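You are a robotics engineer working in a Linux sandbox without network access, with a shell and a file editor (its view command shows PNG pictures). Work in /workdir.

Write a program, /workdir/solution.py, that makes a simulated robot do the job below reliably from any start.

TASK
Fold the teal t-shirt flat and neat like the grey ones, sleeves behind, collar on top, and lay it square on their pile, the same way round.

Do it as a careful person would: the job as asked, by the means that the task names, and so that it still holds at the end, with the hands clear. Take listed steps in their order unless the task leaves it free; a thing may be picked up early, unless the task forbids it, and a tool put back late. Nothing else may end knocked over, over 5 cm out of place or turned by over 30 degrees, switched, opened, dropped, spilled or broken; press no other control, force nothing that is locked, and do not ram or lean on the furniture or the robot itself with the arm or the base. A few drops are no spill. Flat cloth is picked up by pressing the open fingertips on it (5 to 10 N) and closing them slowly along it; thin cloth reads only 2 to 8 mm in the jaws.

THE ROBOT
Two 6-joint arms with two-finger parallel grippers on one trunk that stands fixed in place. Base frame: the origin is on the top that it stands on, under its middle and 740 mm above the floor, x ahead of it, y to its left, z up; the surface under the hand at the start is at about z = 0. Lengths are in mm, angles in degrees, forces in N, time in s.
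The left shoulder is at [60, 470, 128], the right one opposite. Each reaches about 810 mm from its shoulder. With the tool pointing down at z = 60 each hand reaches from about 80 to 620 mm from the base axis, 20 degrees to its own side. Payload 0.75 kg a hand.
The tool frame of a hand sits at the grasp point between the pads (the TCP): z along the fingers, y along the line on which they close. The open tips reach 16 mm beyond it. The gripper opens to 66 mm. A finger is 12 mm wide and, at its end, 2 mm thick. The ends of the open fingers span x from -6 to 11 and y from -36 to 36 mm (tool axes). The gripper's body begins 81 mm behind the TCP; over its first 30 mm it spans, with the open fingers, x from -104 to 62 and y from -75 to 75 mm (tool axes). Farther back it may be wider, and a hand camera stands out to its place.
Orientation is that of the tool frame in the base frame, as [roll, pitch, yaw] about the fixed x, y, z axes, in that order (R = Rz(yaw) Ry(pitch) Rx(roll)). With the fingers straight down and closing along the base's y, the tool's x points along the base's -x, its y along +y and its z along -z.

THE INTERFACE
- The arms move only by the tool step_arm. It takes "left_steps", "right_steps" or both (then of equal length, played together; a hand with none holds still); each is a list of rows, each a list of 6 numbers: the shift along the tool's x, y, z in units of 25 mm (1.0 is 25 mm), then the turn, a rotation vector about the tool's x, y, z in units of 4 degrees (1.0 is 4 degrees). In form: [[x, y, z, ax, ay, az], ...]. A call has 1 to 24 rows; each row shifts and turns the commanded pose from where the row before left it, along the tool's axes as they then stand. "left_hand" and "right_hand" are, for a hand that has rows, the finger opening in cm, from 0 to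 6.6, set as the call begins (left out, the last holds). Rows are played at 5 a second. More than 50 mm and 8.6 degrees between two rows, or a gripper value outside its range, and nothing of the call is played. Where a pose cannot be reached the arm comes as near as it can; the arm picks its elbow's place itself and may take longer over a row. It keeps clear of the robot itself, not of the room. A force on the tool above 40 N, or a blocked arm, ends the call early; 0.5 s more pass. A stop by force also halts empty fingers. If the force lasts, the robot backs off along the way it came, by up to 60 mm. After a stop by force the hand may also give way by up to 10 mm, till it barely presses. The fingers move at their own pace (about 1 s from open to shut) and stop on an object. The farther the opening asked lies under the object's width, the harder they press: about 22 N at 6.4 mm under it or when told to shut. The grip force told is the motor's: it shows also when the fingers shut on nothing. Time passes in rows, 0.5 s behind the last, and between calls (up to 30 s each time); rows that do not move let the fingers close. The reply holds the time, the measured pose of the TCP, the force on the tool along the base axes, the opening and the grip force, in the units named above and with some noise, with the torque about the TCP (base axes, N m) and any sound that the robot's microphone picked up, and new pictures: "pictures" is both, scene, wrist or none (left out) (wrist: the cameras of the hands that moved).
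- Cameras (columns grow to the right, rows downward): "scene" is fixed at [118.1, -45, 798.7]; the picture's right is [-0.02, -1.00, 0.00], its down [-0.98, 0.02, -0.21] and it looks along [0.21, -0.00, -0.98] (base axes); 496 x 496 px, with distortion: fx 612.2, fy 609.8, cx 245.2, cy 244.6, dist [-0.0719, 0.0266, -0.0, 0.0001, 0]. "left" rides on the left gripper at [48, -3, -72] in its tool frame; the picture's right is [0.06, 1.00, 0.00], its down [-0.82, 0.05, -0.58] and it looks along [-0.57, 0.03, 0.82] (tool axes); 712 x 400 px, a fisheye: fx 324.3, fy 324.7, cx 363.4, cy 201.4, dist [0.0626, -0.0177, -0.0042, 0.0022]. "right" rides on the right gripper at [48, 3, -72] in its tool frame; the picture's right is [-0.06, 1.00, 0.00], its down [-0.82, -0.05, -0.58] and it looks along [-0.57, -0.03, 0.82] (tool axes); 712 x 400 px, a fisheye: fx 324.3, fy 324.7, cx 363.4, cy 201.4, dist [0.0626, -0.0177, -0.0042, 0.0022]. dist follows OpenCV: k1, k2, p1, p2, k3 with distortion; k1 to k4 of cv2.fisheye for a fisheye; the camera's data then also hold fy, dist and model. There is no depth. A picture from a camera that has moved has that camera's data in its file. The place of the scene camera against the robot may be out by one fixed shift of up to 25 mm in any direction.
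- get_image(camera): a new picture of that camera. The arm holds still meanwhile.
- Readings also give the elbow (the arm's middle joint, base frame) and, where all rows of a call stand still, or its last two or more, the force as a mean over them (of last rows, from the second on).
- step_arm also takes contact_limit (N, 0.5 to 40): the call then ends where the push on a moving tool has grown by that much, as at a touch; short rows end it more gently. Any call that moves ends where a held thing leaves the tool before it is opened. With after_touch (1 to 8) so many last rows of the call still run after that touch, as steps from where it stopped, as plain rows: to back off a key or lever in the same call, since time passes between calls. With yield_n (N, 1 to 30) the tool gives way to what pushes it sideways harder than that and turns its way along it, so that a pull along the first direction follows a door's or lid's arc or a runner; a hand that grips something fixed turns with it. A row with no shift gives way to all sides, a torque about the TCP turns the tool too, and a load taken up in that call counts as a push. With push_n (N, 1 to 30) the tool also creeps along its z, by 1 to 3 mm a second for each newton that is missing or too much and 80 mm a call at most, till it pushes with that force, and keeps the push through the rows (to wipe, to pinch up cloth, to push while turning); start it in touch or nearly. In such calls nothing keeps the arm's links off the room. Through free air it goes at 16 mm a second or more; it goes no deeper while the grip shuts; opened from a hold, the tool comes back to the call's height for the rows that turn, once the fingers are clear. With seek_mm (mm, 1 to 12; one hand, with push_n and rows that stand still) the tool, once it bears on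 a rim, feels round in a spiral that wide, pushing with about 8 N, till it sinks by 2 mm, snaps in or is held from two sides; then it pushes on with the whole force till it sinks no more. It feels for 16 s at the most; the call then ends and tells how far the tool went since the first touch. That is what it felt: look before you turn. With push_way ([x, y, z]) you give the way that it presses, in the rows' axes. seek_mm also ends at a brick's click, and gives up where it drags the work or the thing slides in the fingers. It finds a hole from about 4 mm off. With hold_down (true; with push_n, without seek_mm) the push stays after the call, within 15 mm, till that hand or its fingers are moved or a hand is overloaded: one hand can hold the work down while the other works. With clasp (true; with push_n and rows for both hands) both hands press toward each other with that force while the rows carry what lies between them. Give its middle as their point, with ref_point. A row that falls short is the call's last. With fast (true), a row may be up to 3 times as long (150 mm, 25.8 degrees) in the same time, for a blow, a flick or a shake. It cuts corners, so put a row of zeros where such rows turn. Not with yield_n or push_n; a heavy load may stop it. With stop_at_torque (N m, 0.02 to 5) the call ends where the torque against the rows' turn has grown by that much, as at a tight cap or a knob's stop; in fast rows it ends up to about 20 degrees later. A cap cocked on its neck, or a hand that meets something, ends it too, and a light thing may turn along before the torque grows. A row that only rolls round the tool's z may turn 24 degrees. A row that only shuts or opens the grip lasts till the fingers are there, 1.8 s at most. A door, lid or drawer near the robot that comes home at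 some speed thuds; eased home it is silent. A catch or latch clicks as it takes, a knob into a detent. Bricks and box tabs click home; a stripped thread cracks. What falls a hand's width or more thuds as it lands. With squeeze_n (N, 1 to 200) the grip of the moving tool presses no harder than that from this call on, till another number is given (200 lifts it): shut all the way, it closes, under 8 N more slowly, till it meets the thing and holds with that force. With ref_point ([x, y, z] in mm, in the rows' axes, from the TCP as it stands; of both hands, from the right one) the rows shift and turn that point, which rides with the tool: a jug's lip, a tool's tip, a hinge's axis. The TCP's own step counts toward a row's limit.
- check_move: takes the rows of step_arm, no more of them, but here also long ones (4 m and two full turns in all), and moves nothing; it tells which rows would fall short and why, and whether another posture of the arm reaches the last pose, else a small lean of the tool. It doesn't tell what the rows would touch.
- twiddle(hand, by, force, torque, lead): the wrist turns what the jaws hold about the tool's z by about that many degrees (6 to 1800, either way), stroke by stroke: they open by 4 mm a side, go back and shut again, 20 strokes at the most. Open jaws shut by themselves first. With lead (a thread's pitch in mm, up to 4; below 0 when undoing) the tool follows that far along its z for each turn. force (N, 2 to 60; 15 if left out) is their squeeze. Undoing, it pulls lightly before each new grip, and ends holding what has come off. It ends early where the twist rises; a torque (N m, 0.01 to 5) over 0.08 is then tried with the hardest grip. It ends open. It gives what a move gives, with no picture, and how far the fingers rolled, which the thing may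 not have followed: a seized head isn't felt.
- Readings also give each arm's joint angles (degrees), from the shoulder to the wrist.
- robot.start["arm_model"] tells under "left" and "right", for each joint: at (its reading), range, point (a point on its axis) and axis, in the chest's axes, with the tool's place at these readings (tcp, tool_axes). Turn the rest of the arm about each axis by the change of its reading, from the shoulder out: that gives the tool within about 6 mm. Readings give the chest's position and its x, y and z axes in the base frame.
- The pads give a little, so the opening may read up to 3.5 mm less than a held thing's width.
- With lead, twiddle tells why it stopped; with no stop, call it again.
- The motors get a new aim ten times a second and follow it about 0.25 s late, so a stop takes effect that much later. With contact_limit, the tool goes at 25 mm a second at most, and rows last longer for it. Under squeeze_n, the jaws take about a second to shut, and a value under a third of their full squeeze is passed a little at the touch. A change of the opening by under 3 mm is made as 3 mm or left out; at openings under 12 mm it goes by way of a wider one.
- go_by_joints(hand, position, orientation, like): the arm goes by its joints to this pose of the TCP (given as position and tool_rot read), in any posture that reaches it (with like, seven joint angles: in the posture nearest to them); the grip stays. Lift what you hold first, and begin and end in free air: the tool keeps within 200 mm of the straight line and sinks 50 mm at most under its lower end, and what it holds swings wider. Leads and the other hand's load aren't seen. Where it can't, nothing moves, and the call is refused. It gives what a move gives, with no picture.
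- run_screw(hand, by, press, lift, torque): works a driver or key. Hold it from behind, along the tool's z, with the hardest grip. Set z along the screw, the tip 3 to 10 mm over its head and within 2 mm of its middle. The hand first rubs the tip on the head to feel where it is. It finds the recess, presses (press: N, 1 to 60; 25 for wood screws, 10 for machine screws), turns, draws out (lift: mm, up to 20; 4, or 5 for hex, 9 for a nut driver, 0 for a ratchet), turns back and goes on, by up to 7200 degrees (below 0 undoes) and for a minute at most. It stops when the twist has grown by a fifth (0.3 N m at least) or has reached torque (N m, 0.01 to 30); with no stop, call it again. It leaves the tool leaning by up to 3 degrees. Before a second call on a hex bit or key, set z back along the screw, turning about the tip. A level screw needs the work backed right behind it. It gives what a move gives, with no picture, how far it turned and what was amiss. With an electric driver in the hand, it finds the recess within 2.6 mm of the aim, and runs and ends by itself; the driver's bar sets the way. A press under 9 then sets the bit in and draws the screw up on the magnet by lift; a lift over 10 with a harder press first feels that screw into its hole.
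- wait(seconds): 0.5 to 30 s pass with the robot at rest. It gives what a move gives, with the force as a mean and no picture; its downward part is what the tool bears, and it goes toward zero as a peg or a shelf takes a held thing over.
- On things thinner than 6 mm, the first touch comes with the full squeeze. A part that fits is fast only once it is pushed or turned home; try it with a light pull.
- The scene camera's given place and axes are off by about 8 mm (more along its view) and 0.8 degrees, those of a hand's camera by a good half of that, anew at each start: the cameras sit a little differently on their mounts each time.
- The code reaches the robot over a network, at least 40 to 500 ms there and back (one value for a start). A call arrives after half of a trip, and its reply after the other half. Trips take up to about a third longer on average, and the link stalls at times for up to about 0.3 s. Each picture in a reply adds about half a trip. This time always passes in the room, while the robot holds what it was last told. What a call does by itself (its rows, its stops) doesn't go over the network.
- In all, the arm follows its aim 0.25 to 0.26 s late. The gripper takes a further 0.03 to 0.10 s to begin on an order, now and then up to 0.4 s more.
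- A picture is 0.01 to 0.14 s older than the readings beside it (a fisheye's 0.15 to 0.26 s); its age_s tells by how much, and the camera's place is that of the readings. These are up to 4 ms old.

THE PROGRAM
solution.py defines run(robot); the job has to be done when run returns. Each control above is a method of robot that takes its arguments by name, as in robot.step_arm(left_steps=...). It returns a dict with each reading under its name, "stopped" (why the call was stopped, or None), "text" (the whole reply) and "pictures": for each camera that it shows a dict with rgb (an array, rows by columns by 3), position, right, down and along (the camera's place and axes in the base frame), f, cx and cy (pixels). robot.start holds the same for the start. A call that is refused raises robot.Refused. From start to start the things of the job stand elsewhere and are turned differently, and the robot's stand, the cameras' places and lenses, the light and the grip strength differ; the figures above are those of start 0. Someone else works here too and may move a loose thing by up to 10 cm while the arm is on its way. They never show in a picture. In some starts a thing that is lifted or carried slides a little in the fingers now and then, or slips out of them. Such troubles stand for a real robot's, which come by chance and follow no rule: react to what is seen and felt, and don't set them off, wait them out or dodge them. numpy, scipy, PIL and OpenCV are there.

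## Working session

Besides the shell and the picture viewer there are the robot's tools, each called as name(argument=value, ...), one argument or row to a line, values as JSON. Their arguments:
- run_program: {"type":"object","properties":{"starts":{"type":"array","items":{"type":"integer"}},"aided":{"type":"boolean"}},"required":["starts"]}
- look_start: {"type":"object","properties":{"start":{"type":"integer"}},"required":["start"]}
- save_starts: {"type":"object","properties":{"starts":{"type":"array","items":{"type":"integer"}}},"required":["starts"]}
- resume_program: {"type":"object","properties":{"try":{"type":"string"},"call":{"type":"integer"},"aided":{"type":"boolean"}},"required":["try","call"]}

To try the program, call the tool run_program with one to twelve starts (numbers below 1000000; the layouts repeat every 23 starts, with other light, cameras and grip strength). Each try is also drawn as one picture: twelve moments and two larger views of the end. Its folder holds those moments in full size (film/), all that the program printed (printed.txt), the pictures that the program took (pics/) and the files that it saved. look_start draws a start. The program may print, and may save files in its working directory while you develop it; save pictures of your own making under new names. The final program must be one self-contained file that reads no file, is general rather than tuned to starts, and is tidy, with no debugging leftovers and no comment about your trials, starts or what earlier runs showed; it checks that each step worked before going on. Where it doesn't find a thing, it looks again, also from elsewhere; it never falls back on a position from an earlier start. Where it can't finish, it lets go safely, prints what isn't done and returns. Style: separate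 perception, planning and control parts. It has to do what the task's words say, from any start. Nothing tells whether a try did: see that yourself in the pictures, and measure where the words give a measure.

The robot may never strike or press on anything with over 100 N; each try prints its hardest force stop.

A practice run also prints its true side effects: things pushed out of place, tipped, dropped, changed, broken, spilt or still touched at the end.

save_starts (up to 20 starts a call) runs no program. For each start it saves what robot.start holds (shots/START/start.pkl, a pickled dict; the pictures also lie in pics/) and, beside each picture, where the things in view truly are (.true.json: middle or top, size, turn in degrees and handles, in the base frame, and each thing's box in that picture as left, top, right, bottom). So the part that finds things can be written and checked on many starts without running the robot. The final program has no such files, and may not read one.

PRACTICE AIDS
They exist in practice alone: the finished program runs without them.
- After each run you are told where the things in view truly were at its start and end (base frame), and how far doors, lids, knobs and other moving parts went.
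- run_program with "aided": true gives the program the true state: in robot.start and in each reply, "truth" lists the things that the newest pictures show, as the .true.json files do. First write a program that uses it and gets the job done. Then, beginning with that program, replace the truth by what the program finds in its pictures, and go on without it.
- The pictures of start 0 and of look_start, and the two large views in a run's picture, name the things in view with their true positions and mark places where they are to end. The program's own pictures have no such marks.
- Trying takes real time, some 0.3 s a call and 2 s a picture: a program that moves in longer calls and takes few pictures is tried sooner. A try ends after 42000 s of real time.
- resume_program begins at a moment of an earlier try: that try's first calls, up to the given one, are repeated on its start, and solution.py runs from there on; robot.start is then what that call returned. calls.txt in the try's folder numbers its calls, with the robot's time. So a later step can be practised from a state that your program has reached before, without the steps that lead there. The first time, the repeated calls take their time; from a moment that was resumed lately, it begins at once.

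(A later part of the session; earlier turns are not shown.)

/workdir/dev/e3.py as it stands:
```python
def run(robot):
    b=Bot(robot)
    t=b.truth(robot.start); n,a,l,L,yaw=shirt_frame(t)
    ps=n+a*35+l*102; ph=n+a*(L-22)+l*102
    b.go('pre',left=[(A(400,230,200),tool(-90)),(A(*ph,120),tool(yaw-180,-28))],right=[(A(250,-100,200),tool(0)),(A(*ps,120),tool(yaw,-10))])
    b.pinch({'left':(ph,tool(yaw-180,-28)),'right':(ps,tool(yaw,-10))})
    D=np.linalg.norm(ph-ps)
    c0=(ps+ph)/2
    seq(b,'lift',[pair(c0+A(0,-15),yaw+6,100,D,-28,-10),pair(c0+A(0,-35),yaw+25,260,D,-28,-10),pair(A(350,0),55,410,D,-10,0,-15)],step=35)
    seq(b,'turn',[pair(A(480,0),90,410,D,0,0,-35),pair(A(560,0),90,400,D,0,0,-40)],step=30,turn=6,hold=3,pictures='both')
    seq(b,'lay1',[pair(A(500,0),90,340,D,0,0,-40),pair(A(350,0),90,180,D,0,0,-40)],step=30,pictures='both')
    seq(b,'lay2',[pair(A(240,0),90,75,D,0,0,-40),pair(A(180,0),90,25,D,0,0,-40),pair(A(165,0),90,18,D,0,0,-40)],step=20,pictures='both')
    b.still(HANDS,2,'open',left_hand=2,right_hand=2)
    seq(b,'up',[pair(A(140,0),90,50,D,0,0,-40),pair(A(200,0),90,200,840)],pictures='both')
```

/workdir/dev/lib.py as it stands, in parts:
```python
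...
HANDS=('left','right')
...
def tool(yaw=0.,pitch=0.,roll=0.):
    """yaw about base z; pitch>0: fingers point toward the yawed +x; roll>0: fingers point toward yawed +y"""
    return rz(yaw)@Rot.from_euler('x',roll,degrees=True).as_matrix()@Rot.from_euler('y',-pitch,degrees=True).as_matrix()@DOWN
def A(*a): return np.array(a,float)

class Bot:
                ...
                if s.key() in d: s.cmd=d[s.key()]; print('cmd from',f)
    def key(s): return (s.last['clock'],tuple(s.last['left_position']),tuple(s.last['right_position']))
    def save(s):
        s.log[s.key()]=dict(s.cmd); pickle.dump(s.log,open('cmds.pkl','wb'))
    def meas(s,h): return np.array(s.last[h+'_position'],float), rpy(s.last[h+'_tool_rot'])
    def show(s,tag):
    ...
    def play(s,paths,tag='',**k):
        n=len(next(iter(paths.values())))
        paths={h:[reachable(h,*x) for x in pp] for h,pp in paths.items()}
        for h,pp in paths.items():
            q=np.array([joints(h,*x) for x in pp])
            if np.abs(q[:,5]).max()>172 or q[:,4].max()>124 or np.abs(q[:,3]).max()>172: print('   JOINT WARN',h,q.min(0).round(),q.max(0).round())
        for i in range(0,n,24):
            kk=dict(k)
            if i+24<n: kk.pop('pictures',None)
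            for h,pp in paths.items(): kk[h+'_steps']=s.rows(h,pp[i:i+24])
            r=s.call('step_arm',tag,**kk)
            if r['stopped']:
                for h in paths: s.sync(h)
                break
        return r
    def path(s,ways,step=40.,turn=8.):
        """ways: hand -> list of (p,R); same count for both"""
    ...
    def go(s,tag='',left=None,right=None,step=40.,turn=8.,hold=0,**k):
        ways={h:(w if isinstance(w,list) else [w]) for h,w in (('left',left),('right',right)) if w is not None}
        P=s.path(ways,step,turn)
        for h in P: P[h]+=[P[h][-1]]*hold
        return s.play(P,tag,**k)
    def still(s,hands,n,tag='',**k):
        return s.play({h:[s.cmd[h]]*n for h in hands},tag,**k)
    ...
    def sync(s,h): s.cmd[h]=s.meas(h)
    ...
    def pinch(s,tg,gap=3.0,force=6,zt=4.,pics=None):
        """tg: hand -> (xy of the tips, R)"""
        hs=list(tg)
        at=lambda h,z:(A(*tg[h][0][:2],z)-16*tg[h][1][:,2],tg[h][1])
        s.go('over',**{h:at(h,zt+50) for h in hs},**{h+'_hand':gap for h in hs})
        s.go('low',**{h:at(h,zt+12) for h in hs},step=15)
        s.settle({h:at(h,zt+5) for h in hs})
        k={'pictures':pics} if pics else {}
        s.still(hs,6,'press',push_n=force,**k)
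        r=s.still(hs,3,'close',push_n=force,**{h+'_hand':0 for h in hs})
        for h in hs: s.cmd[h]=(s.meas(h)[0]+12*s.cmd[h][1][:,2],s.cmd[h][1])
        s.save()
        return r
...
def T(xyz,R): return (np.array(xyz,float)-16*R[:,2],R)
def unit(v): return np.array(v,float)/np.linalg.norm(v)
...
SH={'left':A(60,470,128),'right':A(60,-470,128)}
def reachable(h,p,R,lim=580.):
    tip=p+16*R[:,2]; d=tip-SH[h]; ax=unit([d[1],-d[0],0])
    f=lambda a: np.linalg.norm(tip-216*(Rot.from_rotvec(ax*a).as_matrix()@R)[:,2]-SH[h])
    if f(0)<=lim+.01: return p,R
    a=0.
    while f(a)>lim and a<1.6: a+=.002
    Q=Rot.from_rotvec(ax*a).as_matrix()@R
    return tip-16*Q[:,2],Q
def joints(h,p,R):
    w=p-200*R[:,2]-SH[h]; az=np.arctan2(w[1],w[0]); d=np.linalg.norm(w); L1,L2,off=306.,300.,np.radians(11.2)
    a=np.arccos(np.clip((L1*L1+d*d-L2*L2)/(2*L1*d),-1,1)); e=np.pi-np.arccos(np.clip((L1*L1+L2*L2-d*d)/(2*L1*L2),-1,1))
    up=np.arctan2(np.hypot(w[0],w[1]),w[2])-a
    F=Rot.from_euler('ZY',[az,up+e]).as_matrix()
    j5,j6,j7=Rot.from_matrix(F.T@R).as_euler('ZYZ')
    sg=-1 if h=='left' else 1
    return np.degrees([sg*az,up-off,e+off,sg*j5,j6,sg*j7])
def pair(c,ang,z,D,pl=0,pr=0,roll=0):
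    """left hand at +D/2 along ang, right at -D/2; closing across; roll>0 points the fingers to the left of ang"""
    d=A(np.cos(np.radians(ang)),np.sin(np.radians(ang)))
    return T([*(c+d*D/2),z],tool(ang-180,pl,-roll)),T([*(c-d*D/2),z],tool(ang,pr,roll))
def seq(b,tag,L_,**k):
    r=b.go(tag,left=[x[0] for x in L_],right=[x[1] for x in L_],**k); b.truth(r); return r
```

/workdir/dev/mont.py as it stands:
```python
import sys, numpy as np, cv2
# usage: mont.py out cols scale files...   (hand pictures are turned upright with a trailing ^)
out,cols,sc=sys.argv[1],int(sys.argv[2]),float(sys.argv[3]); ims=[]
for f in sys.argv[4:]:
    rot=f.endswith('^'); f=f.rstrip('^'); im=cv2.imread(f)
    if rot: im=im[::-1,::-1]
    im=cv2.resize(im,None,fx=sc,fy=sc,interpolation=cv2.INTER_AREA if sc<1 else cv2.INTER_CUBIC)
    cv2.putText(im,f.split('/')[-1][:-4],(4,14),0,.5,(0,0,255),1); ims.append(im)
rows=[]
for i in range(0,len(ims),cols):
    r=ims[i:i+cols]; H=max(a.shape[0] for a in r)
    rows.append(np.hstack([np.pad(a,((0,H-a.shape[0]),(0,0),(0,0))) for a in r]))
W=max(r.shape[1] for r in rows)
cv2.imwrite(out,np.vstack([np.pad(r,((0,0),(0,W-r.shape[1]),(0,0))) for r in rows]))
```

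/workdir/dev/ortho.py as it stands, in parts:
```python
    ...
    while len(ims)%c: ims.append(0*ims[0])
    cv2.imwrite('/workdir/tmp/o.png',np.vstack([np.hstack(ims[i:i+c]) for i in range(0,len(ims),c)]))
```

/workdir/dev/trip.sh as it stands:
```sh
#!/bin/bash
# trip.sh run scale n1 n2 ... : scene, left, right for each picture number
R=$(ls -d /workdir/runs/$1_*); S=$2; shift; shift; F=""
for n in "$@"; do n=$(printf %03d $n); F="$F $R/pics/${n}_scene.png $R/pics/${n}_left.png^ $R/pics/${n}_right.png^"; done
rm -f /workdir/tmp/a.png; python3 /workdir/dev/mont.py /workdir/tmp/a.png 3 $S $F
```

```bash
cd /workdir && python3 - <<'E'
s=open('dev/lib.py').read()
i=s.index("def reachable"); j=s.index("def joints")
s=s[:i]+'''def reachable(h,p,R,lim=580.):
    tip=p+16*R[:,2]; d=tip-SH[h]; ax=unit([d[1],-d[0],0])
    def ok(a):
        Q=Rot.from_rotvec(ax*a).as_matrix()@R
        return np.linalg.norm(tip-216*Q[:,2]-SH[h])<=lim+.01 and joints(h,tip-16*Q[:,2],Q)[4]<=116.01
    if ok(0): return p,R
    hi=.1
    while not ok(hi) and hi<1.7: hi+=.1
    if hi>=1.7: print('   UNREACHABLE',h,tip)
    lo=hi-.1
    for _ in range(8):
        m=(lo+hi)/2; lo,hi=(lo,m) if ok(m) else (m,hi)
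    Q=Rot.from_rotvec(ax*hi).as_matrix()@R
    return tip-16*Q[:,2],Q
'''+s[j:]
s=s.replace("""            if r['stopped']:
                for h in paths: s.sync(h)
                break""","""            if r['stopped'] or 'out of reach' in r['text'] or 'short by' in r['text']:
                raise RuntimeError('call ended early')""")
# densify after leaning, and keep the nominal orientation apart from the leaned one
s=s.replace("""        paths={h:[reachable(h,*x) for x in pp] for h,pp in paths.items()}
""","""        paths={h:[reachable(h,*x) for x in pp] for h,pp in paths.items()}
        paths=s.path(paths,48,8.4); n=len(next(iter(paths.values())))
""")
s=s.replace("r=s.still(hs,3,'close',push_n=force,**{h+'_hand':0 for h in hs})","r=s.still(hs,3,'close',push_n=force,**{h+'_hand':0 for h in hs})")
open('dev/lib.py','w').write(s)
E
cat > dev/dry.py <<'E'
"""kinematic dry run: python3 dry.py [run call]"""
import sys, json, pickle, glob, numpy as np
ns={}; exec(open('/workdir/solution.py').read(),ns)
Rot=ns['Rot']
import os; os.chdir('/workdir/tmp')
class Fake:
    def __init__(s,start=13):
        s.start=pickle.load(open(f'/workdir/shots/{start}/start.pkl','rb'))
        s.start['truth']=json.load(open(f'/workdir/shots/{start}/pics/000_left.true.json'))['things']
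        s.p={h:(np.array(s.start[h+'_position']),ns['tool'](0)) for h in('left','right')}; s.t=0
        if len(sys.argv)>1:
            d=pickle.load(open(glob.glob(f'/workdir/runs/{sys.argv[1]}_*/cmds.pkl')[0],'rb'))
            ks=list(d); k=ks[int(sys.argv[2])-1] if int(sys.argv[2])>0 else ks[-1]
            s.p=dict(d[k]); s.start.update(s.reply()); s.start.update(clock=k[0],left_position=list(k[1]),right_position=list(k[2]))
    def reply(s):
        r=dict(s.start); r['clock']=round(s.t,1); r['text']='clock'; r.pop('truth',None)
        for h,(p,R) in s.p.items(): r[h+'_position']=list(p.round(1)); r[h+'_tool_rot']=list(Rot.from_matrix(R).as_euler('xyz',degrees=True))
        return r
    def step_arm(s,**k):
        n=0;o=''
        for h in s.p:
            p,R=s.p[h]; Q=[]
            for row in k.get(h+'_steps',[]):
                row=np.array(row); assert np.linalg.norm(row[:3])<=2.001 and np.linalg.norm(row[3:])<=2.15,row
                p=p+R@row[:3]*25; R=R@Rot.from_rotvec(row[3:]*4,degrees=True).as_matrix(); Q.append(ns['joints'](h,p,R))
            s.p[h]=(p,R); n=max(n,len(Q))
            if Q: o+=f" {h[0]} {np.min(Q,0).round().astype(int)}..{np.max(Q,0).round().astype(int)} tilt {np.degrees(np.arccos(-R[2,2])):.0f}"
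        s.t+=n*.2+.6; print(f'DRY n={n}',o); return s.reply()
    def get_image(s,**k): return s.reply()
    def wait(s,**k): return s.reply()
ns['Bot'].show=lambda s,t:print(t,end=' ^\n') if 0 else None
ns['run'](Fake())
E
python3 dev/dry.py 2>&1 | tail -3; cat dev/lib.py dev/e3.py > solution.py;  python3 dev/dry.py
```

```text
DRY n=13  l [ 63 -11 118 -50  57  -9]..[ 99   2 139 -42  59  42] tilt 40 r [ 61 -11 118 -50  57 -11]..[ 97   2 139 -41  59  41] tilt 40
DRY n=2  l [ 99   2 139 -49  58  42]..[ 99   2 139 -49  58  42] tilt 40 r [ 97   2 139 -49  57  41]..[ 97   2 139 -49  57  41] tilt 40
DRY n=9  l [ 20 -45 125 -46  62 -70]..[104  -1 141   0  97  40] tilt 0 r [ 19 -43 124 -46  61 -71]..[102  -1 141   0  96  39] tilt 0
   TRUTH {'centre': [319, -33, 2], 'top_z': 8, 'own_corners': [[577, -217, 2], [580, 147, 3], [194, 242, 3], [190, -306, 3]], 'lies_open': 1, 'neck': [95, -31, 2]}
DRY n=24  l [  35   11   45  -22   66 -130]..[52 46 81  0 93 45] tilt 31 r [43  8 45  0 87 43]..[79 43 85 10 93 80] tilt 10
DRY n=2  l [  45   47   46  -22   64 -129]..[  45   49   47  -22   65 -129] tilt 28 r [79 44 49 10 86 78]..[79 45 52 10 89 79] tilt 10
DRY n=3  l [  45   50   49  -23   59 -128]..[  45   51   51  -22   63 -127] tilt 28 r [79 45 53 10 80 77]..[79 46 56 10 84 78] tilt 10
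DRY n=1  l [  45   52   52  -23   58 -126]..[  45   52   52  -23   58 -126] tilt 28 r [79 47 57 10 79 77]..[79 47 57 10 79 77] tilt 10
DRY n=6  l [  45   52   52  -23   58 -126]..[  45   52   52  -23   58 -126] tilt 28 r [79 47 57 10 79 77]..[79 47 57 10 79 77] tilt 10
DRY n=3  l [  45   52   52  -23   58 -126]..[  45   52   52  -23   58 -126] tilt 28 r [79 47 57 10 79 77]..[79 47 57 10 79 77] tilt 10
DRY n=16  l [  42   13   41  -30   62 -126]..[ 47  50  50 -14  87 -84] tilt 41 r [ 71   2  46 -20  81   6]..[ 78  43  59  10 119  76] tilt 20
DRY n=15  l [ 37  13  41 -25  75 -80]..[ 42  18  42 -16  91 -55] tilt 51 r [ 36   4  37 -24  77 -57]..[ 67  20  45 -21 118  -2] tilt 51
DRY n=11  l [ 38 -10  49 -40  60 -54]..[ 60  14 115 -25  79 -13] tilt 40 r [ 37 -10  46 -40  59 -55]..[ 59  16 114 -25  79 -15] tilt 40
DRY n=13  l [ 63 -11 118 -50  57  -9]..[ 99   2 139 -42  59  42] tilt 40 r [ 61 -11 118 -50  57 -11]..[ 97   2 139 -41  59  41] tilt 40
DRY n=2  l [ 99   2 139 -49  58  42]..[ 99   2 139 -49  58  42] tilt 40 r [ 97   2 139 -49  57  41]..[ 97   2 139 -49  57  41] tilt 40
DRY n=9  l [ 20 -45 125 -46  62 -70]..[104  -1 141   0  97  40] tilt 0 r [ 19 -43 124 -46  61 -71]..[102  -1 141   0  96  39] tilt 0
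```

```bash
cd /workdir && sed -i 's/55,410,D,-10,0,-15)\],step=35)/55,410,D,-10,0,-15)],step=35,left_hand=0,right_hand=0)/' dev/e3.py && cat dev/lib.py dev/e3.py > solution.py; sed -n 12,20p runs/007_start13/printed.txt
```

```text
    l tip=[557.  68.   5.] e=[-1.  1. -4.] F=[-3.  4.  2.] gap=30.0 gf=0.1
    r tip=[131.  70.   8.] e=[ 0. -1. -1.] F=[0. 1. 2.] gap=30.0 gf=0.0
[5] press t=10.1 rt=19 stop=None
    l tip=[561.  64.   4.] e=[ 4. -3. -5.] F=[-6.  5.  6.] gap=30.0 gf=0.1
    r tip=[131.  71.   6.] e=[ 0.  1. -3.] F=[-0. -1. 10.] gap=30.0 gf=0.0
[6] close t=16.1 rt=87 stop=None
    l tip=[562.  62.   3.] e=[ 5. -5. -6.] F=[-6.  4.  7.] gap=4.2 gf=9.2
    r tip=[132.  71.   6.] e=[ 1. -0. -3.] F=[ 0. -0.  8.] gap=3.9 gf=10.8
   JOINT WARN right [ 71.   5.  45. -19.  79.   5.] [ 79.  44.  61.  10. 125.  75.]
```

run_program(
  starts=[13],
  aided=true,
)

```text
start 13: the program ran to its end; ended at 33 s after 12 calls; force stops 0; side effects: none; picture: runs/008_start13/film.png
truly, at the start (base frame, mm): teal t-shirt middle [319.0, -33.0, 2.0], its own corners (two of the hem, then the upper outer ends) [[577.0, -217.0, 2.0], [580.0, 147.0, 3.0], [194.0, 242.0, 3.0], [190.0, -306.0, 3.0]], the middle of its top edge [95.0, -31.0, 2.0], 100% lying open; folded grey t-shirt middle [430.0, 408.0, 31.0], turned 91.0 degrees; folded grey t-shirt middle [422.0, 403.0, 10.0], turned 89.0 degrees
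truly, at the end (base frame, mm): teal t-shirt middle [282.0, -25.0, 5.0], its own corners (two of the hem, then the upper outer ends) [[428.0, 236.0, 5.0], [204.0, 225.0, 2.0], [309.0, -143.0, 1.0], [525.0, -149.0, 3.0]], the middle of its top edge [254.0, -247.0, 2.0], 79% lying open; folded grey t-shirt middle [430.0, 408.0, 31.0], turned 91.0 degrees; folded grey t-shirt middle [422.0, 403.0, 10.0], turned 89.0 degrees
t=6 stop=None
    l tip=[556.  69.   4.] e=[-1.  2. -4.] F=[-3.  4.  1.] gap=30.0 gf=0.1
    r tip=[131.  70.   8.] e=[-0. -0. -1.] F=[-0.  2.  2.] gap=30.0 gf=0.1
[5] press t=10.2 rt=20 stop=None
    l tip=[561.  64.   3.] e=[ 4. -3. -6.] F=[-4.  4.  6.] gap=30.0 gf=0.1
    r tip=[131.  72.   6.] e=[-0.  1. -3.] F=[1. 1. 9.] gap=30.0 gf=0.0
[6] close t=16.1 rt=74 stop=None
    l tip=[563.  61.   3.] e=[ 5. -6. -6.] F=[-6.  4.  8.] gap=4.2 gf=8.1
    r tip=[131.  72.   6.] e=[ 0.  1. -3.] F=[1. 1. 8.] gap=3.4 gf=27.0
[7] lift t=19.9 rt=103 stop=None
    l tip=[474. 174. 402.] e=[ 2. -1. -7.] F=[ 2. -2.  0.] gap=3.9 gf=7.6
    r tip=[ 228. -166.  409.] e=[ 0.  9. -1.] F=[-0.  1. -2.] gap=3.1 gf=26.9
   TRUTH {'centre': [334, -16, 278], 'top_z': 418, 'own_corners': [[492, 185, 130], [477, 199, 340], [230, -99, 245], [305, -141, 54]], 'lies_open': 0.14, 'neck': [217, -195, 319]}
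[8] turn t=23.5 rt=125 stop=None
    l tip=[554. 214. 404.] e=[-6.  1.  4.] F=[ 1. -0.  2.] gap=3.6 gf=7.2
    r tip=[ 565. -204.  402.] e=[5. 9. 3.] F=[2. 2. 4.] gap=3.1 gf=26.5
   TRUTH {'centre': [554, -18, 275], 'top_z': 414, 'own_corners': [[562, 240, 136], [553, 229, 338], [548, -148, 234], [581, -131, 45]], 'lies_open': 0.13, 'neck': [568, -234, 310]}
[9] lay1 t=26.4 rt=143 stop=None
    l tip=[345. 219. 179.] e=[-5.  5. -1.] F=[ 2. -4.  1.] gap=3.6 gf=7.6
    r tip=[ 353. -210.  182.] e=[3. 3. 3.] F=[ 3.  4. -0.] gap=3.1 gf=27.0
   TRUTH {'centre': [378, -21, 76], 'top_z': 190, 'own_corners': [[466, 238, 2], [340, 230, 113], [328, -149, 17], [566, -138, 2]], 'lies_open': 0.42, 'neck': [361, -243, 88]}
[10] lay2 t=29.6 rt=163 stop=None
    l tip=[163. 217.  26.] e=[-2.  4.  8.] F=[ 1. -1.  0.] gap=3.6 gf=7.4
    r tip=[ 168. -211.   28.] e=[ 3.  2. 10.] F=[0. 1. 1.] gap=3.1 gf=27.5
   TRUTH {'centre': [282, -25, 7], 'top_z': 36, 'own_corners': [[428, 236, 5], [204, 225, 1], [309, -143, 1], [525, -149, 4]], 'lies_open': 0.78, 'neck': [254, -247, 2]}
[11] open t=30.9 rt=171 stop=None
    l tip=[162. 218.  26.] e=[-3.  5.  8.] F=[ 1. -0.  1.] gap=19.9 gf=0.0
    r tip=[ 168. -211.   28.] e=[ 3.  2. 10.] F=[0. 0. 0.] gap=20.2 gf=0.0
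[12] up t=33.2 rt=178 stop=None
    l tip=[195. 425. 203.] e=[-5.  5.  3.] F=[-1.  1. -2.] gap=19.6 gf=0.0
    r tip=[ 200. -423.  206.] e=[-0. -3.  6.] F=[-2.  0. -2.] gap=20.2 gf=0.0
   TRUTH {'centre': [282, -25, 5], 'top_z': 23, 'own_corners': [[428, 236, 5], [204, 225, 2], [309, -143, 1], [525, -149, 3]], 'lies_open': 0.79, 'neck': [254, -247, 2]}
```

```bash
cd /workdir; ls runs/008_start13/pics | grep scene.png | tr '\n' ' '; dev/trip.sh 008 .7 10 11 12 14; python3 dev/ortho.py 50 650 -330 330 4 1 008:003_scene 008:014_scene 2>/dev/null || python3 dev/ortho.py 50 650 -330 330 4 1 004:003_scene 008:014_scene
```

```text
000_scene.png 010_scene.png 011_scene.png 012_scene.png 014_scene.png 
```

View /workdir/tmp/a.png

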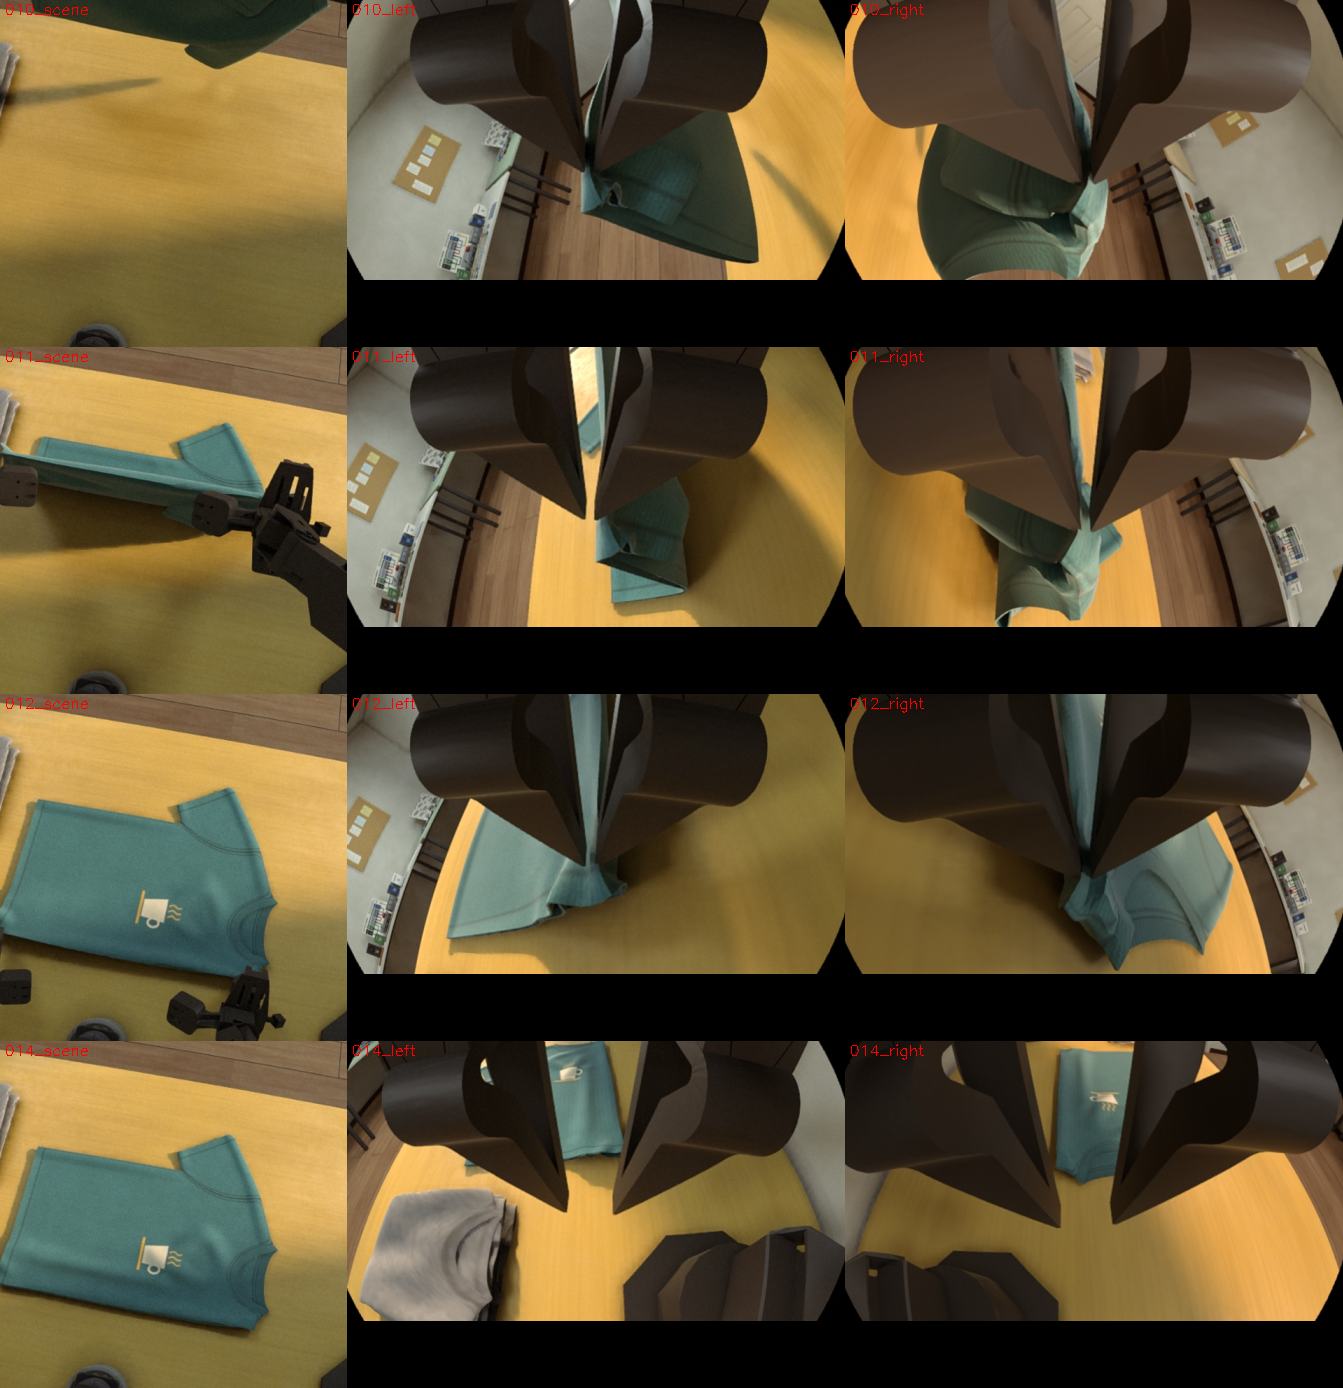

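View /workdir/tmp/o.png

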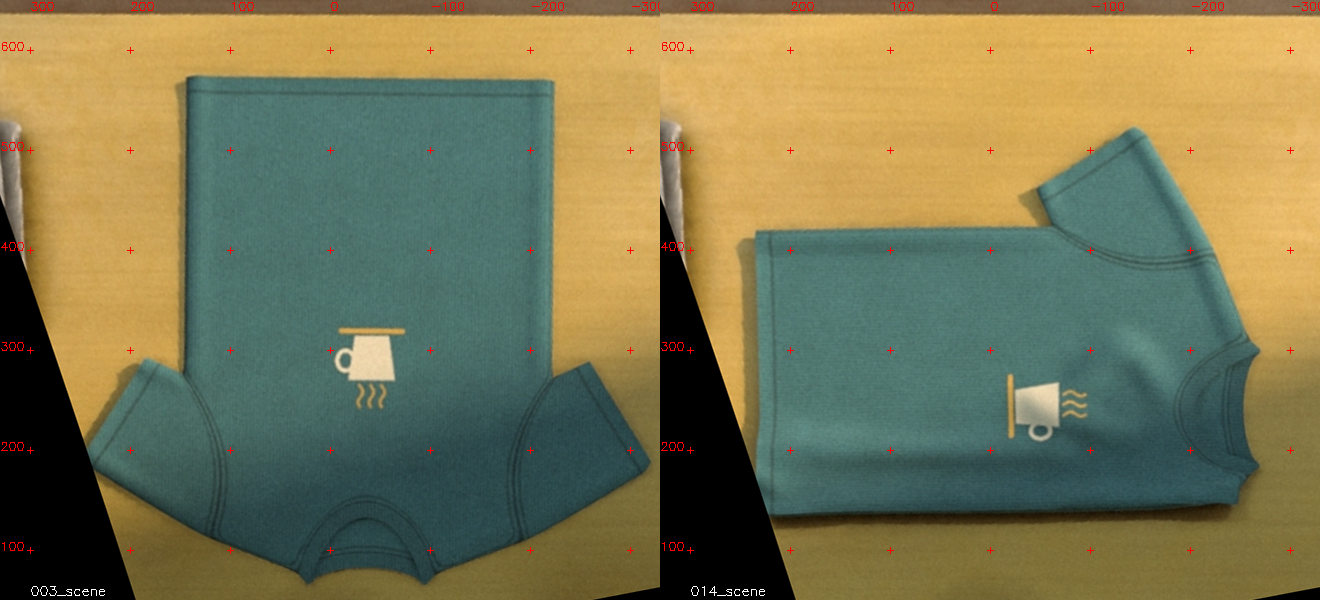

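```bash
cd /workdir; cat > dev/e4.py <<'E'
def run(robot):
    b=Bot(robot)
    x=354; D=430; y=1
    P=lambda x,z,roll=0:pair(A(x,y),90,z,D,0,0,roll)
    l,r=P(x,0)
    b.pinch({'left':(A(x,y+D/2),l[1]),'right':(A(x,y-D/2),r[1])})
    seq(b,'lift',[P(x-15,30,0),P(x-100,115,15),P(x-175,190,25)],step=20,hold=3,pictures='both')
    seq(b,'lay1',[P(x-160,160,30),P(x-90,90,40)],step=15,pictures='both')
    seq(b,'lay2',[P(x-25,25,40),P(x-12,14,40)],step=15,pictures='both')
    b.still(HANDS,2,'open',left_hand=2,right_hand=2)
    seq(b,'up',[P(x+15,50,40),pair(A(300,0),90,200,840)],pictures='both')
E
cat dev/lib.py dev/e4.py > solution.py; python3 dev/dry.py 008 0
```

```text
cmd from /workdir/runs/008_start13/cmds.pkl
DRY n=8  l [ 25 -35 105   0  63 -65]..[ 41  12 127   0  88 -49] tilt 0 r [ 25 -35 105   0  63 -65]..[ 41  13 127   0  88 -49] tilt 0
DRY n=3  l [ 41  14 106   0  56 -49]..[ 41  16 108   0  60 -49] tilt 0 r [ 41  14 106   0  56 -49]..[ 41  16 108   0  60 -49] tilt 0
DRY n=1  l [ 41  17 108   0  55 -49]..[ 41  17 108   0  55 -49] tilt 0 r [ 41  17 108   0  55 -49]..[ 41  17 108   0  55 -49] tilt 0
DRY n=6  l [ 41  17 108   0  55 -49]..[ 41  17 108   0  55 -49] tilt 0 r [ 41  17 108   0  55 -49]..[ 41  17 108   0  55 -49] tilt 0
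DRY n=3  l [ 41  17 108   0  55 -49]..[ 41  17 108   0  55 -49] tilt 0 r [ 41  17 108   0  55 -49]..[ 41  17 108   0  55 -49] tilt 0
DRY n=17  l [ 42  -5 102   0  57 -48]..[ 50  14 109  19  99 -39] tilt 25 r [ 42  -5 102   0  57 -48]..[ 51  14 109  19  99 -39] tilt 25
DRY n=10  l [ 37  -4  96  20  97 -57]..[ 49  19 103  23  99 -41] tilt 40 r [ 37  -3  95  20  97 -57]..[ 49  19 103  23  99 -41] tilt 40
DRY n=9  l [ 31  21  81  20  97 -63]..[ 36  37  94  22  98 -58] tilt 40 r [ 31  21  81  20  97 -62]..[ 36  37  94  22  98 -58] tilt 40
DRY n=2  l [ 31  37  81  20  97 -63]..[ 31  37  81  20  97 -63] tilt 40 r [ 31  37  81  20  97 -62]..[ 31  37  81  20  97 -62] tilt 40
DRY n=9  l [ 12 -22  71   0  90 -78]..[ 30  38 112  19 106 -61] tilt 0 r [ 12 -22  71   0  90 -78]..[ 31  38 112  19 106 -61] tilt 0
```

resume_program(
  try="008_start13",
  call=12,
  aided=true,
)

```text
start 13: the program ran to its end; ended at 59 s after 10 calls; force stops 0; side effects: none; picture: runs/009_start13/film.png
truly, at the start (base frame, mm): teal t-shirt middle [319.0, -33.0, 2.0], its own corners (two of the hem, then the upper outer ends) [[577.0, -217.0, 2.0], [580.0, 147.0, 3.0], [194.0, 242.0, 3.0], [190.0, -306.0, 3.0]], the middle of its top edge [95.0, -31.0, 2.0], 100% lying open; folded grey t-shirt middle [430.0, 408.0, 31.0], turned 91.0 degrees; folded grey t-shirt middle [422.0, 403.0, 10.0], turned 89.0 degrees
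truly, at the end (base frame, mm): teal t-shirt middle [237.0, -31.0, 10.0], its own corners (two of the hem, then the upper outer ends) [[282.0, 225.0, 2.0], [212.0, 217.0, 2.0], [312.0, -144.0, 1.0], [211.0, -152.0, 6.0]], the middle of its top edge [252.0, -247.0, 2.0], 50% lying open; folded grey t-shirt middle [430.0, 408.0, 31.0], turned 91.0 degrees; folded grey t-shirt middle [422.0, 403.0, 10.0], turned 89.0 degrees
=1 stop=None
    l tip=[351. 223.  54.] e=[-3.  6.  0.] F=[-3.  2.  1.] gap=29.7 gf=0.1
    r tip=[ 356. -215.   54.] e=[ 2. -0.  0.] F=[-3. -2. -0.] gap=30.2 gf=0.0
[2] low t=36.7 rt=2 stop=None
    l tip=[355. 219.  20.] e=[2. 3. 4.] F=[1. 0. 2.] gap=29.7 gf=0.1
    r tip=[ 361. -209.   22.] e=[7. 5. 6.] F=[2. 2. 1.] gap=30.2 gf=0.0
[3] settle t=37.5 rt=5 stop=None
    l tip=[354. 217.   9.] e=[0. 1. 0.] F=[ 1. -0.  2.] gap=29.7 gf=0.1
    r tip=[ 354. -215.    9.] e=[ 0. -1. -0.] F=[0. 0. 2.] gap=30.2 gf=0.0
[4] press t=39.2 rt=31 stop=None
    l tip=[356. 216.   2.] e=[ 2.  0. -7.] F=[-2.  2. 12.] gap=30.0 gf=0.4
    r tip=[ 355. -213.    3.] e=[ 1.  1. -6.] F=[-1. -1. 12.] gap=30.2 gf=0.1
[5] close t=45.2 rt=155 stop=None
    l tip=[355. 215.   2.] e=[ 1. -0. -7.] F=[ 1. -2.  8.] gap=3.1 gf=7.3
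    r tip=[ 355. -213.    3.] e=[ 1.  1. -6.] F=[2. 1. 7.] gap=3.4 gf=27.6
[6] lift t=49.4 rt=214 stop=None
    l tip=[178. 218. 192.] e=[-1.  2.  2.] F=[ 1. -0. -2.] gap=2.2 gf=4.3
    r tip=[ 176. -219.  190.] e=[-3. -5. -0.] F=[ 0.  1. -3.] gap=3.1 gf=27.3
   TRUTH {'centre': [181, -32, 72], 'top_z': 199, 'own_corners': [[184, 225, 132], [212, 217, 2], [310, -144, 3], [195, -154, 30]], 'lies_open': 0.3, 'neck': [165, -251, 108]}
[7] lay1 t=52.0 rt=246 stop=None
    l tip=[261. 217. 100.] e=[-3.  1. 10.] F=[-4.  2. -1.] gap=2.2 gf=4.0
    r tip=[ 259. -218.   98.] e=[-5. -4.  8.] F=[-3. -2. -0.] gap=3.1 gf=27.0
   TRUTH {'centre': [214, -32, 27], 'top_z': 108, 'own_corners': [[240, 229, 45], [213, 217, 2], [310, -144, 3], [207, -151, 5]], 'lies_open': 0.38, 'neck': [233, -250, 22]}
[8] lay2 t=54.5 rt=270 stop=None
    l tip=[339. 216.  22.] e=[-3. -0.  8.] F=[-4.  2.  1.] gap=2.2 gf=4.0
    r tip=[ 336. -215.   24.] e=[-6. -1. 10.] F=[-4. -2.  1.] gap=3.1 gf=26.6
   TRUTH {'centre': [238, -31, 12], 'top_z': 38, 'own_corners': [[284, 227, 11], [212, 218, 2], [312, -144, 1], [211, -152, 7]], 'lies_open': 0.5, 'neck': [254, -248, 3]}
[9] open t=56.6 rt=290 stop=None
    l tip=[339. 216.  23.] e=[-3. -0.  9.] F=[-1. -0. -1.] gap=20.2 gf=0.1
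    r tip=[ 336. -215.   23.] e=[-6. -1.  9.] F=[-0. -0. -0.] gap=20.2 gf=0.1
[10] up t=59.0 rt=295 stop=None
    l tip=[301. 419. 205.] e=[ 2. -1.  5.] F=[ 3. -1.  2.] gap=20.2 gf=0.1
    r tip=[ 297. -419.  209.] e=[-3.  1.  9.] F=[3. 1. 2.] gap=20.2 gf=0.1
   TRUTH {'centre': [237, -31, 10], 'top_z': 37, 'own_corners': [[282, 225, 2], [212, 217, 2], [312, -144, 1], [211, -152, 6]], 'lies_open': 0.5, 'neck': [252, -247, 2]}
```

```bash
cd /workdir; ls runs/009_start13/pics | grep scene.png | tr '\n' ' '; cat runs/009_start13/calls.txt | tr '\n' ';'; N=$(ls runs/009_start13/pics | grep scene.png | tail -4 | cut -c1-3 | sed 's/^0*//'); dev/trip.sh 009 .7 $N; python3 dev/ortho.py 80 450 -330 300 8 .7 009:$(ls runs/009_start13/pics | grep scene.png | tail -1 | cut -c1-9)
```

```text
017_scene.png 025_scene.png 026_scene.png 027_scene.png 029_scene.png 1 5.5 s step_arm;2 6.5 s step_arm;3 7.6 s step_arm;4 8.4 s step_arm;5 10.2 s step_arm;6 16.1 s step_arm;7 19.9 s step_arm;8 23.5 s step_arm;9 26.4 s step_arm;10 29.6 s step_arm;11 30.9 s step_arm;12 33.2 s step_arm;13 35.5 s step_arm;14 36.7 s step_arm;15 37.5 s step_arm;16 39.2 s step_arm;17 45.2 s step_arm;18 49.4 s step_arm;19 52.0 s step_arm;20 54.5 s step_arm;21 56.6 s step_arm;22 59.0 s step_arm;
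```

View /workdir/tmp/a.png

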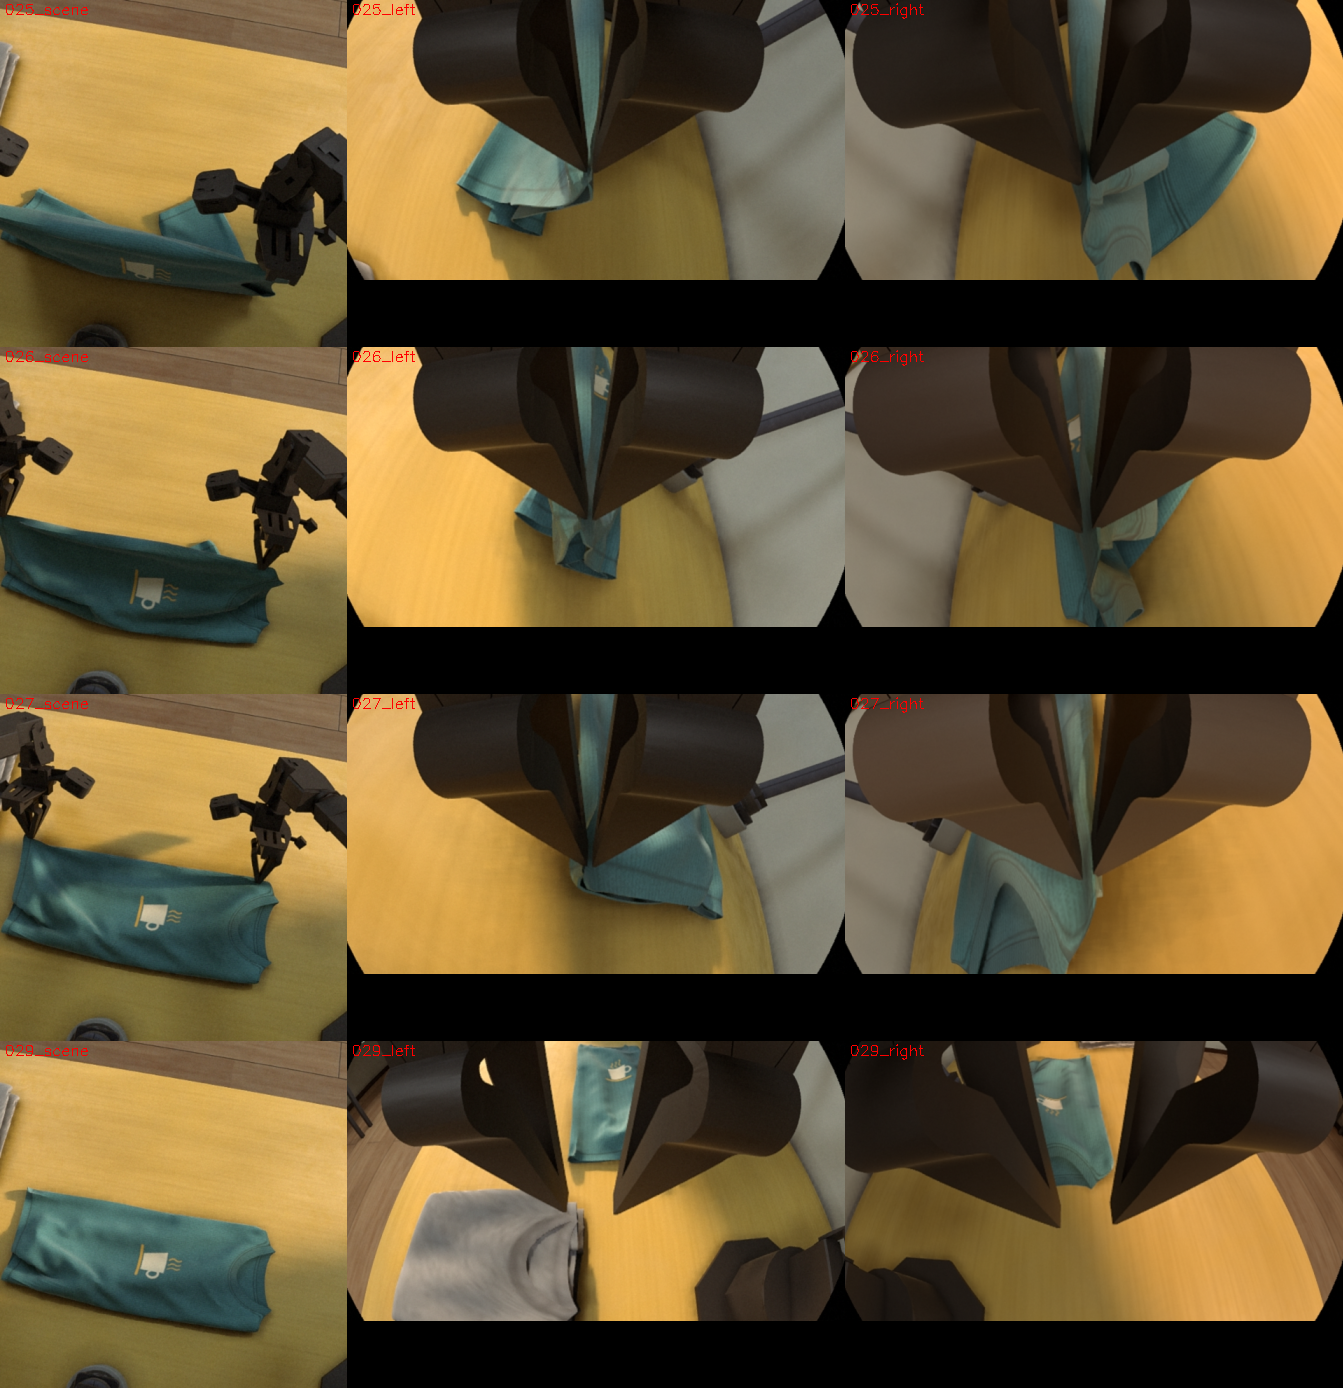

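View /workdir/tmp/o.png

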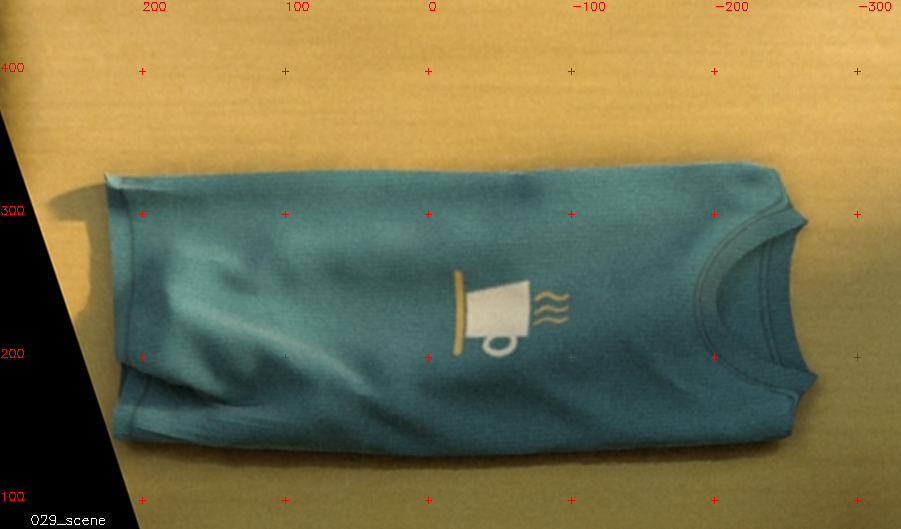

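```bash
cd /workdir; cat >> dev/lib.py <<'E'
def across(c,ang,z,D,pl=0,pr=0,lean=0):
    """hands either side of an axis ang (collar->hem); closing along the axis; lean>0: fingers point toward the collar; pl, pr>0: fingers point inward"""
    n=A(-np.sin(np.radians(ang)),np.cos(np.radians(ang)))
    return T([*(c+n*D/2),z],tool(ang-90,pl,-lean)),T([*(c-n*D/2),z],tool(ang-90,-pr,-lean))
E
cat > dev/e5.py <<'E'
def run(robot):
    b=Bot(robot)
    D=150; c=A(241,-20)
    l,r=across(c,90,0,D,0,25)
    b.go('pre',left=[(A(250,250,200),tool(-20)),(A(c[0]-D/2,c[1],100),l[1])],right=[(A(380,-250,200),tool(-20)),(A(c[0]+D/2,c[1],100),r[1])])
    b.pinch({'left':(c-A(D/2,0),l[1]),'right':(c+A(D/2,0),r[1])},gap=3.6)
    seq(b,'lift',[across(c,90,130,D,0,25)],step=25,pictures='both',squeeze_n=30,left_hand=0,right_hand=0)
    seq(b,'lift',[across(c+A(10,0),85,275,D,0,25)],step=25,pictures='both')
    seq(b,'turn',[across(A(230,30),45,285,D,5,20),across(A(190,60),0,285,D,10,20)],step=25,turn=6,hold=2,pictures='both')
    seq(b,'lay1',[across(A(200,60),0,250,D,10,20,10),across(A(320,60),0,135,D,10,25,25)],step=20,pictures='both')
    seq(b,'lay2',[across(A(430,60),0,35,D,10,35,35),across(A(450,60),0,22,D,10,35,35)],step=20)
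    b.still(HANDS,2,'open',left_hand=2.5,right_hand=2.5)
    seq(b,'up',[across(A(470,60),0,60,D,10,35,35),(T([400,400,220],tool(-90)),T([400,-350,220],tool(-90)))],pictures='both')
E
cat dev/lib.py dev/e5.py > solution.py; python3 dev/dry.py 009 0
```

```text
cmd from /workdir/runs/009_start13/cmds.pkl
DRY n=22  l [ 15 -22  69   0  76 -70]..[ 78  31 115   0  87  78] tilt nan r [ 14 -20  45   0  85 -68]..[ 53  47 113  20 102  55] tilt 24
DRY n=1  l [78 33 73  0 75 78]..[78 33 73  0 75 78] tilt nan r [ 52  50  45  20 100  53]..[ 52  50  45  20 100  53] tilt 25
DRY n=3  l [78 33 74  0 69 78]..[78 35 76  0 73 78] tilt nan r [52 51 46 20 95 51]..[52 52 48 20 98 53] tilt 25
DRY n=1  l [78 36 76  0 68 78]..[78 36 76  0 68 78] tilt nan r [52 52 49 20 94 51]..[52 52 49 20 94 51] tilt 25
DRY n=6  l [78 36 76  0 68 78]..[78 36 76  0 68 78] tilt nan r [52 52 49 20 94 51]..[52 52 49 20 94 51] tilt 25
DRY n=3  l [78 36 76  0 68 78]..[78 36 76  0 68 78] tilt nan r [52 52 49 20 94 51]..[52 52 49 20 94 51] tilt 25
DRY n=6  l [78 30 60  0 71 78]..[78 34 75  0 90 78] tilt nan r [52 43 40 20 97 52]..[ 52  51  47  21 105  54] tilt 22
DRY n=6  l [76 26 40  0 95 71]..[ 78  32  55   0 106  77] tilt 11 r [ 49  29  38  22 101  55]..[ 51  41  40  25 105  56] tilt 27
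DRY n=18  l [ 66  -5  43  -3  96 -23]..[ 76  23  80   4 104  66] tilt 10 r [49 11 38  7 88 62]..[ 70  29  61  24 106 161] tilt 20
DRY n=11  l [ 40  -4  78   9  92 -49]..[ 63  21  85  24  95 -26] tilt 27 r [ 46  12  64  12  82 138]..[ 68  31  70  35  87 160] tilt 35
DRY n=10  l [ 30  24  44  24  94 -58]..[ 39  54  76  27 107 -50] tilt 34 r [ 33  33  41  37  82 124]..[ 45  59  64  49  87 136] tilt 49
DRY n=2  l [ 30  54  44  27 102 -58]..[ 30  54  44  27 102 -58] tilt 34 r [ 33  59  41  49  84 124]..[ 33  59  41  49  84 124] tilt 49
DRY n=13  l [ 12  -2  43   0  93 -78]..[ 29  52  89  28 110 -57] tilt nan r [ 19   1  41   0  82 109]..[ 33  58  85  52  95 131] tilt nan/workdir/dev/dry.py:27: RuntimeWarning: invalid value encountered in arccos
  if Q: o+=f" {h[0]} {np.min(Q,0).round().astype(int)}..{np.max(Q,0).round().astype(int)} tilt {np.degrees(np.arccos(-R[2,2])):.0f}"
```

```bash
cd /workdir; python3 - <<'E'
s=open('dev/dry.py').read()
s=s.replace("Q.append(ns['joints'](h,p,R))","Q.append(ns['joints'](h,p,R)); cl=min(cl,(p+BODY@R.T)[:,2].min())")
s=s.replace("Q=[]","Q=[]; cl=999").replace("np.arccos(-R[2,2])):.0f}","np.arccos(min(1,-R[2,2]))):.0f} clear {cl:.0f}")
s=s.replace("class Fake","BODY=np.array([[62,75,-81],[62,-75,-81],[-40,75,-81],[-40,-75,-81],[-104,25,-81],[-104,-25,-81],[-130,25,-120],[-130,-25,-120]])\nclass Fake")
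open('dev/dry.py','w').write(s)
s=open('dev/e5.py').read()
s=s.replace("A(190,60)","A(170,30)").replace("A(200,60),0,250,D,10,20,10","A(180,30),0,250,D,10,20,5").replace("A(320,60),0,135,D,10,25,25","A(295,30),0,135,D,10,20,15").replace("A(430,60),0,35,D,10,35,35","A(400,30),0,35,D,10,20,20").replace("A(450,60),0,22,D,10,35,35","A(420,30),0,24,D,10,20,20").replace("A(470,60),0,60,D,10,35,35","A(435,30),0,70,D,10,20,20")
open('dev/e5.py','w').write(s)
E
cat dev/lib.py dev/e5.py > solution.py; python3 dev/dry.py 009 0 | tail -5
```

```text
DRY n=18  l [ 71  -1  43  -3  96 -18]..[ 76  23  75   3 104  66] tilt 10 clear 367 r [49  4 38  6 85 62]..[ 72  29  72  24 106 162] tilt 20 clear 337
DRY n=11  l [ 48   0  78   6  84 -43]..[ 69  16  85  18  94 -20] tilt 18 clear 209 r [ 50   4  75   9  76 138]..[ 70  20  81  25  83 161] tilt 25 clear 193
DRY n=10  l [ 37  19  59  18  83 -54]..[ 47  44  82  20  87 -44] tilt 22 clear 90 r [ 39  23  52  25  76 128]..[ 49  48  77  28  82 136] tilt 28 clear 79
DRY n=2  l [ 37  44  59  20  87 -54]..[ 37  44  59  20  87 -54] tilt 22 clear 90 r [ 39  48  52  28  82 128]..[ 39  48  52  28  82 128] tilt 28 clear 79
DRY n=11  l [ 12  -2  48   0  91 -78]..[ 37  45  89  20  97 -51] tilt 0 clear 113 r [ 19   1  40   0  87 109]..[ 38  50  85  28  94 132] tilt 0 clear 102
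```

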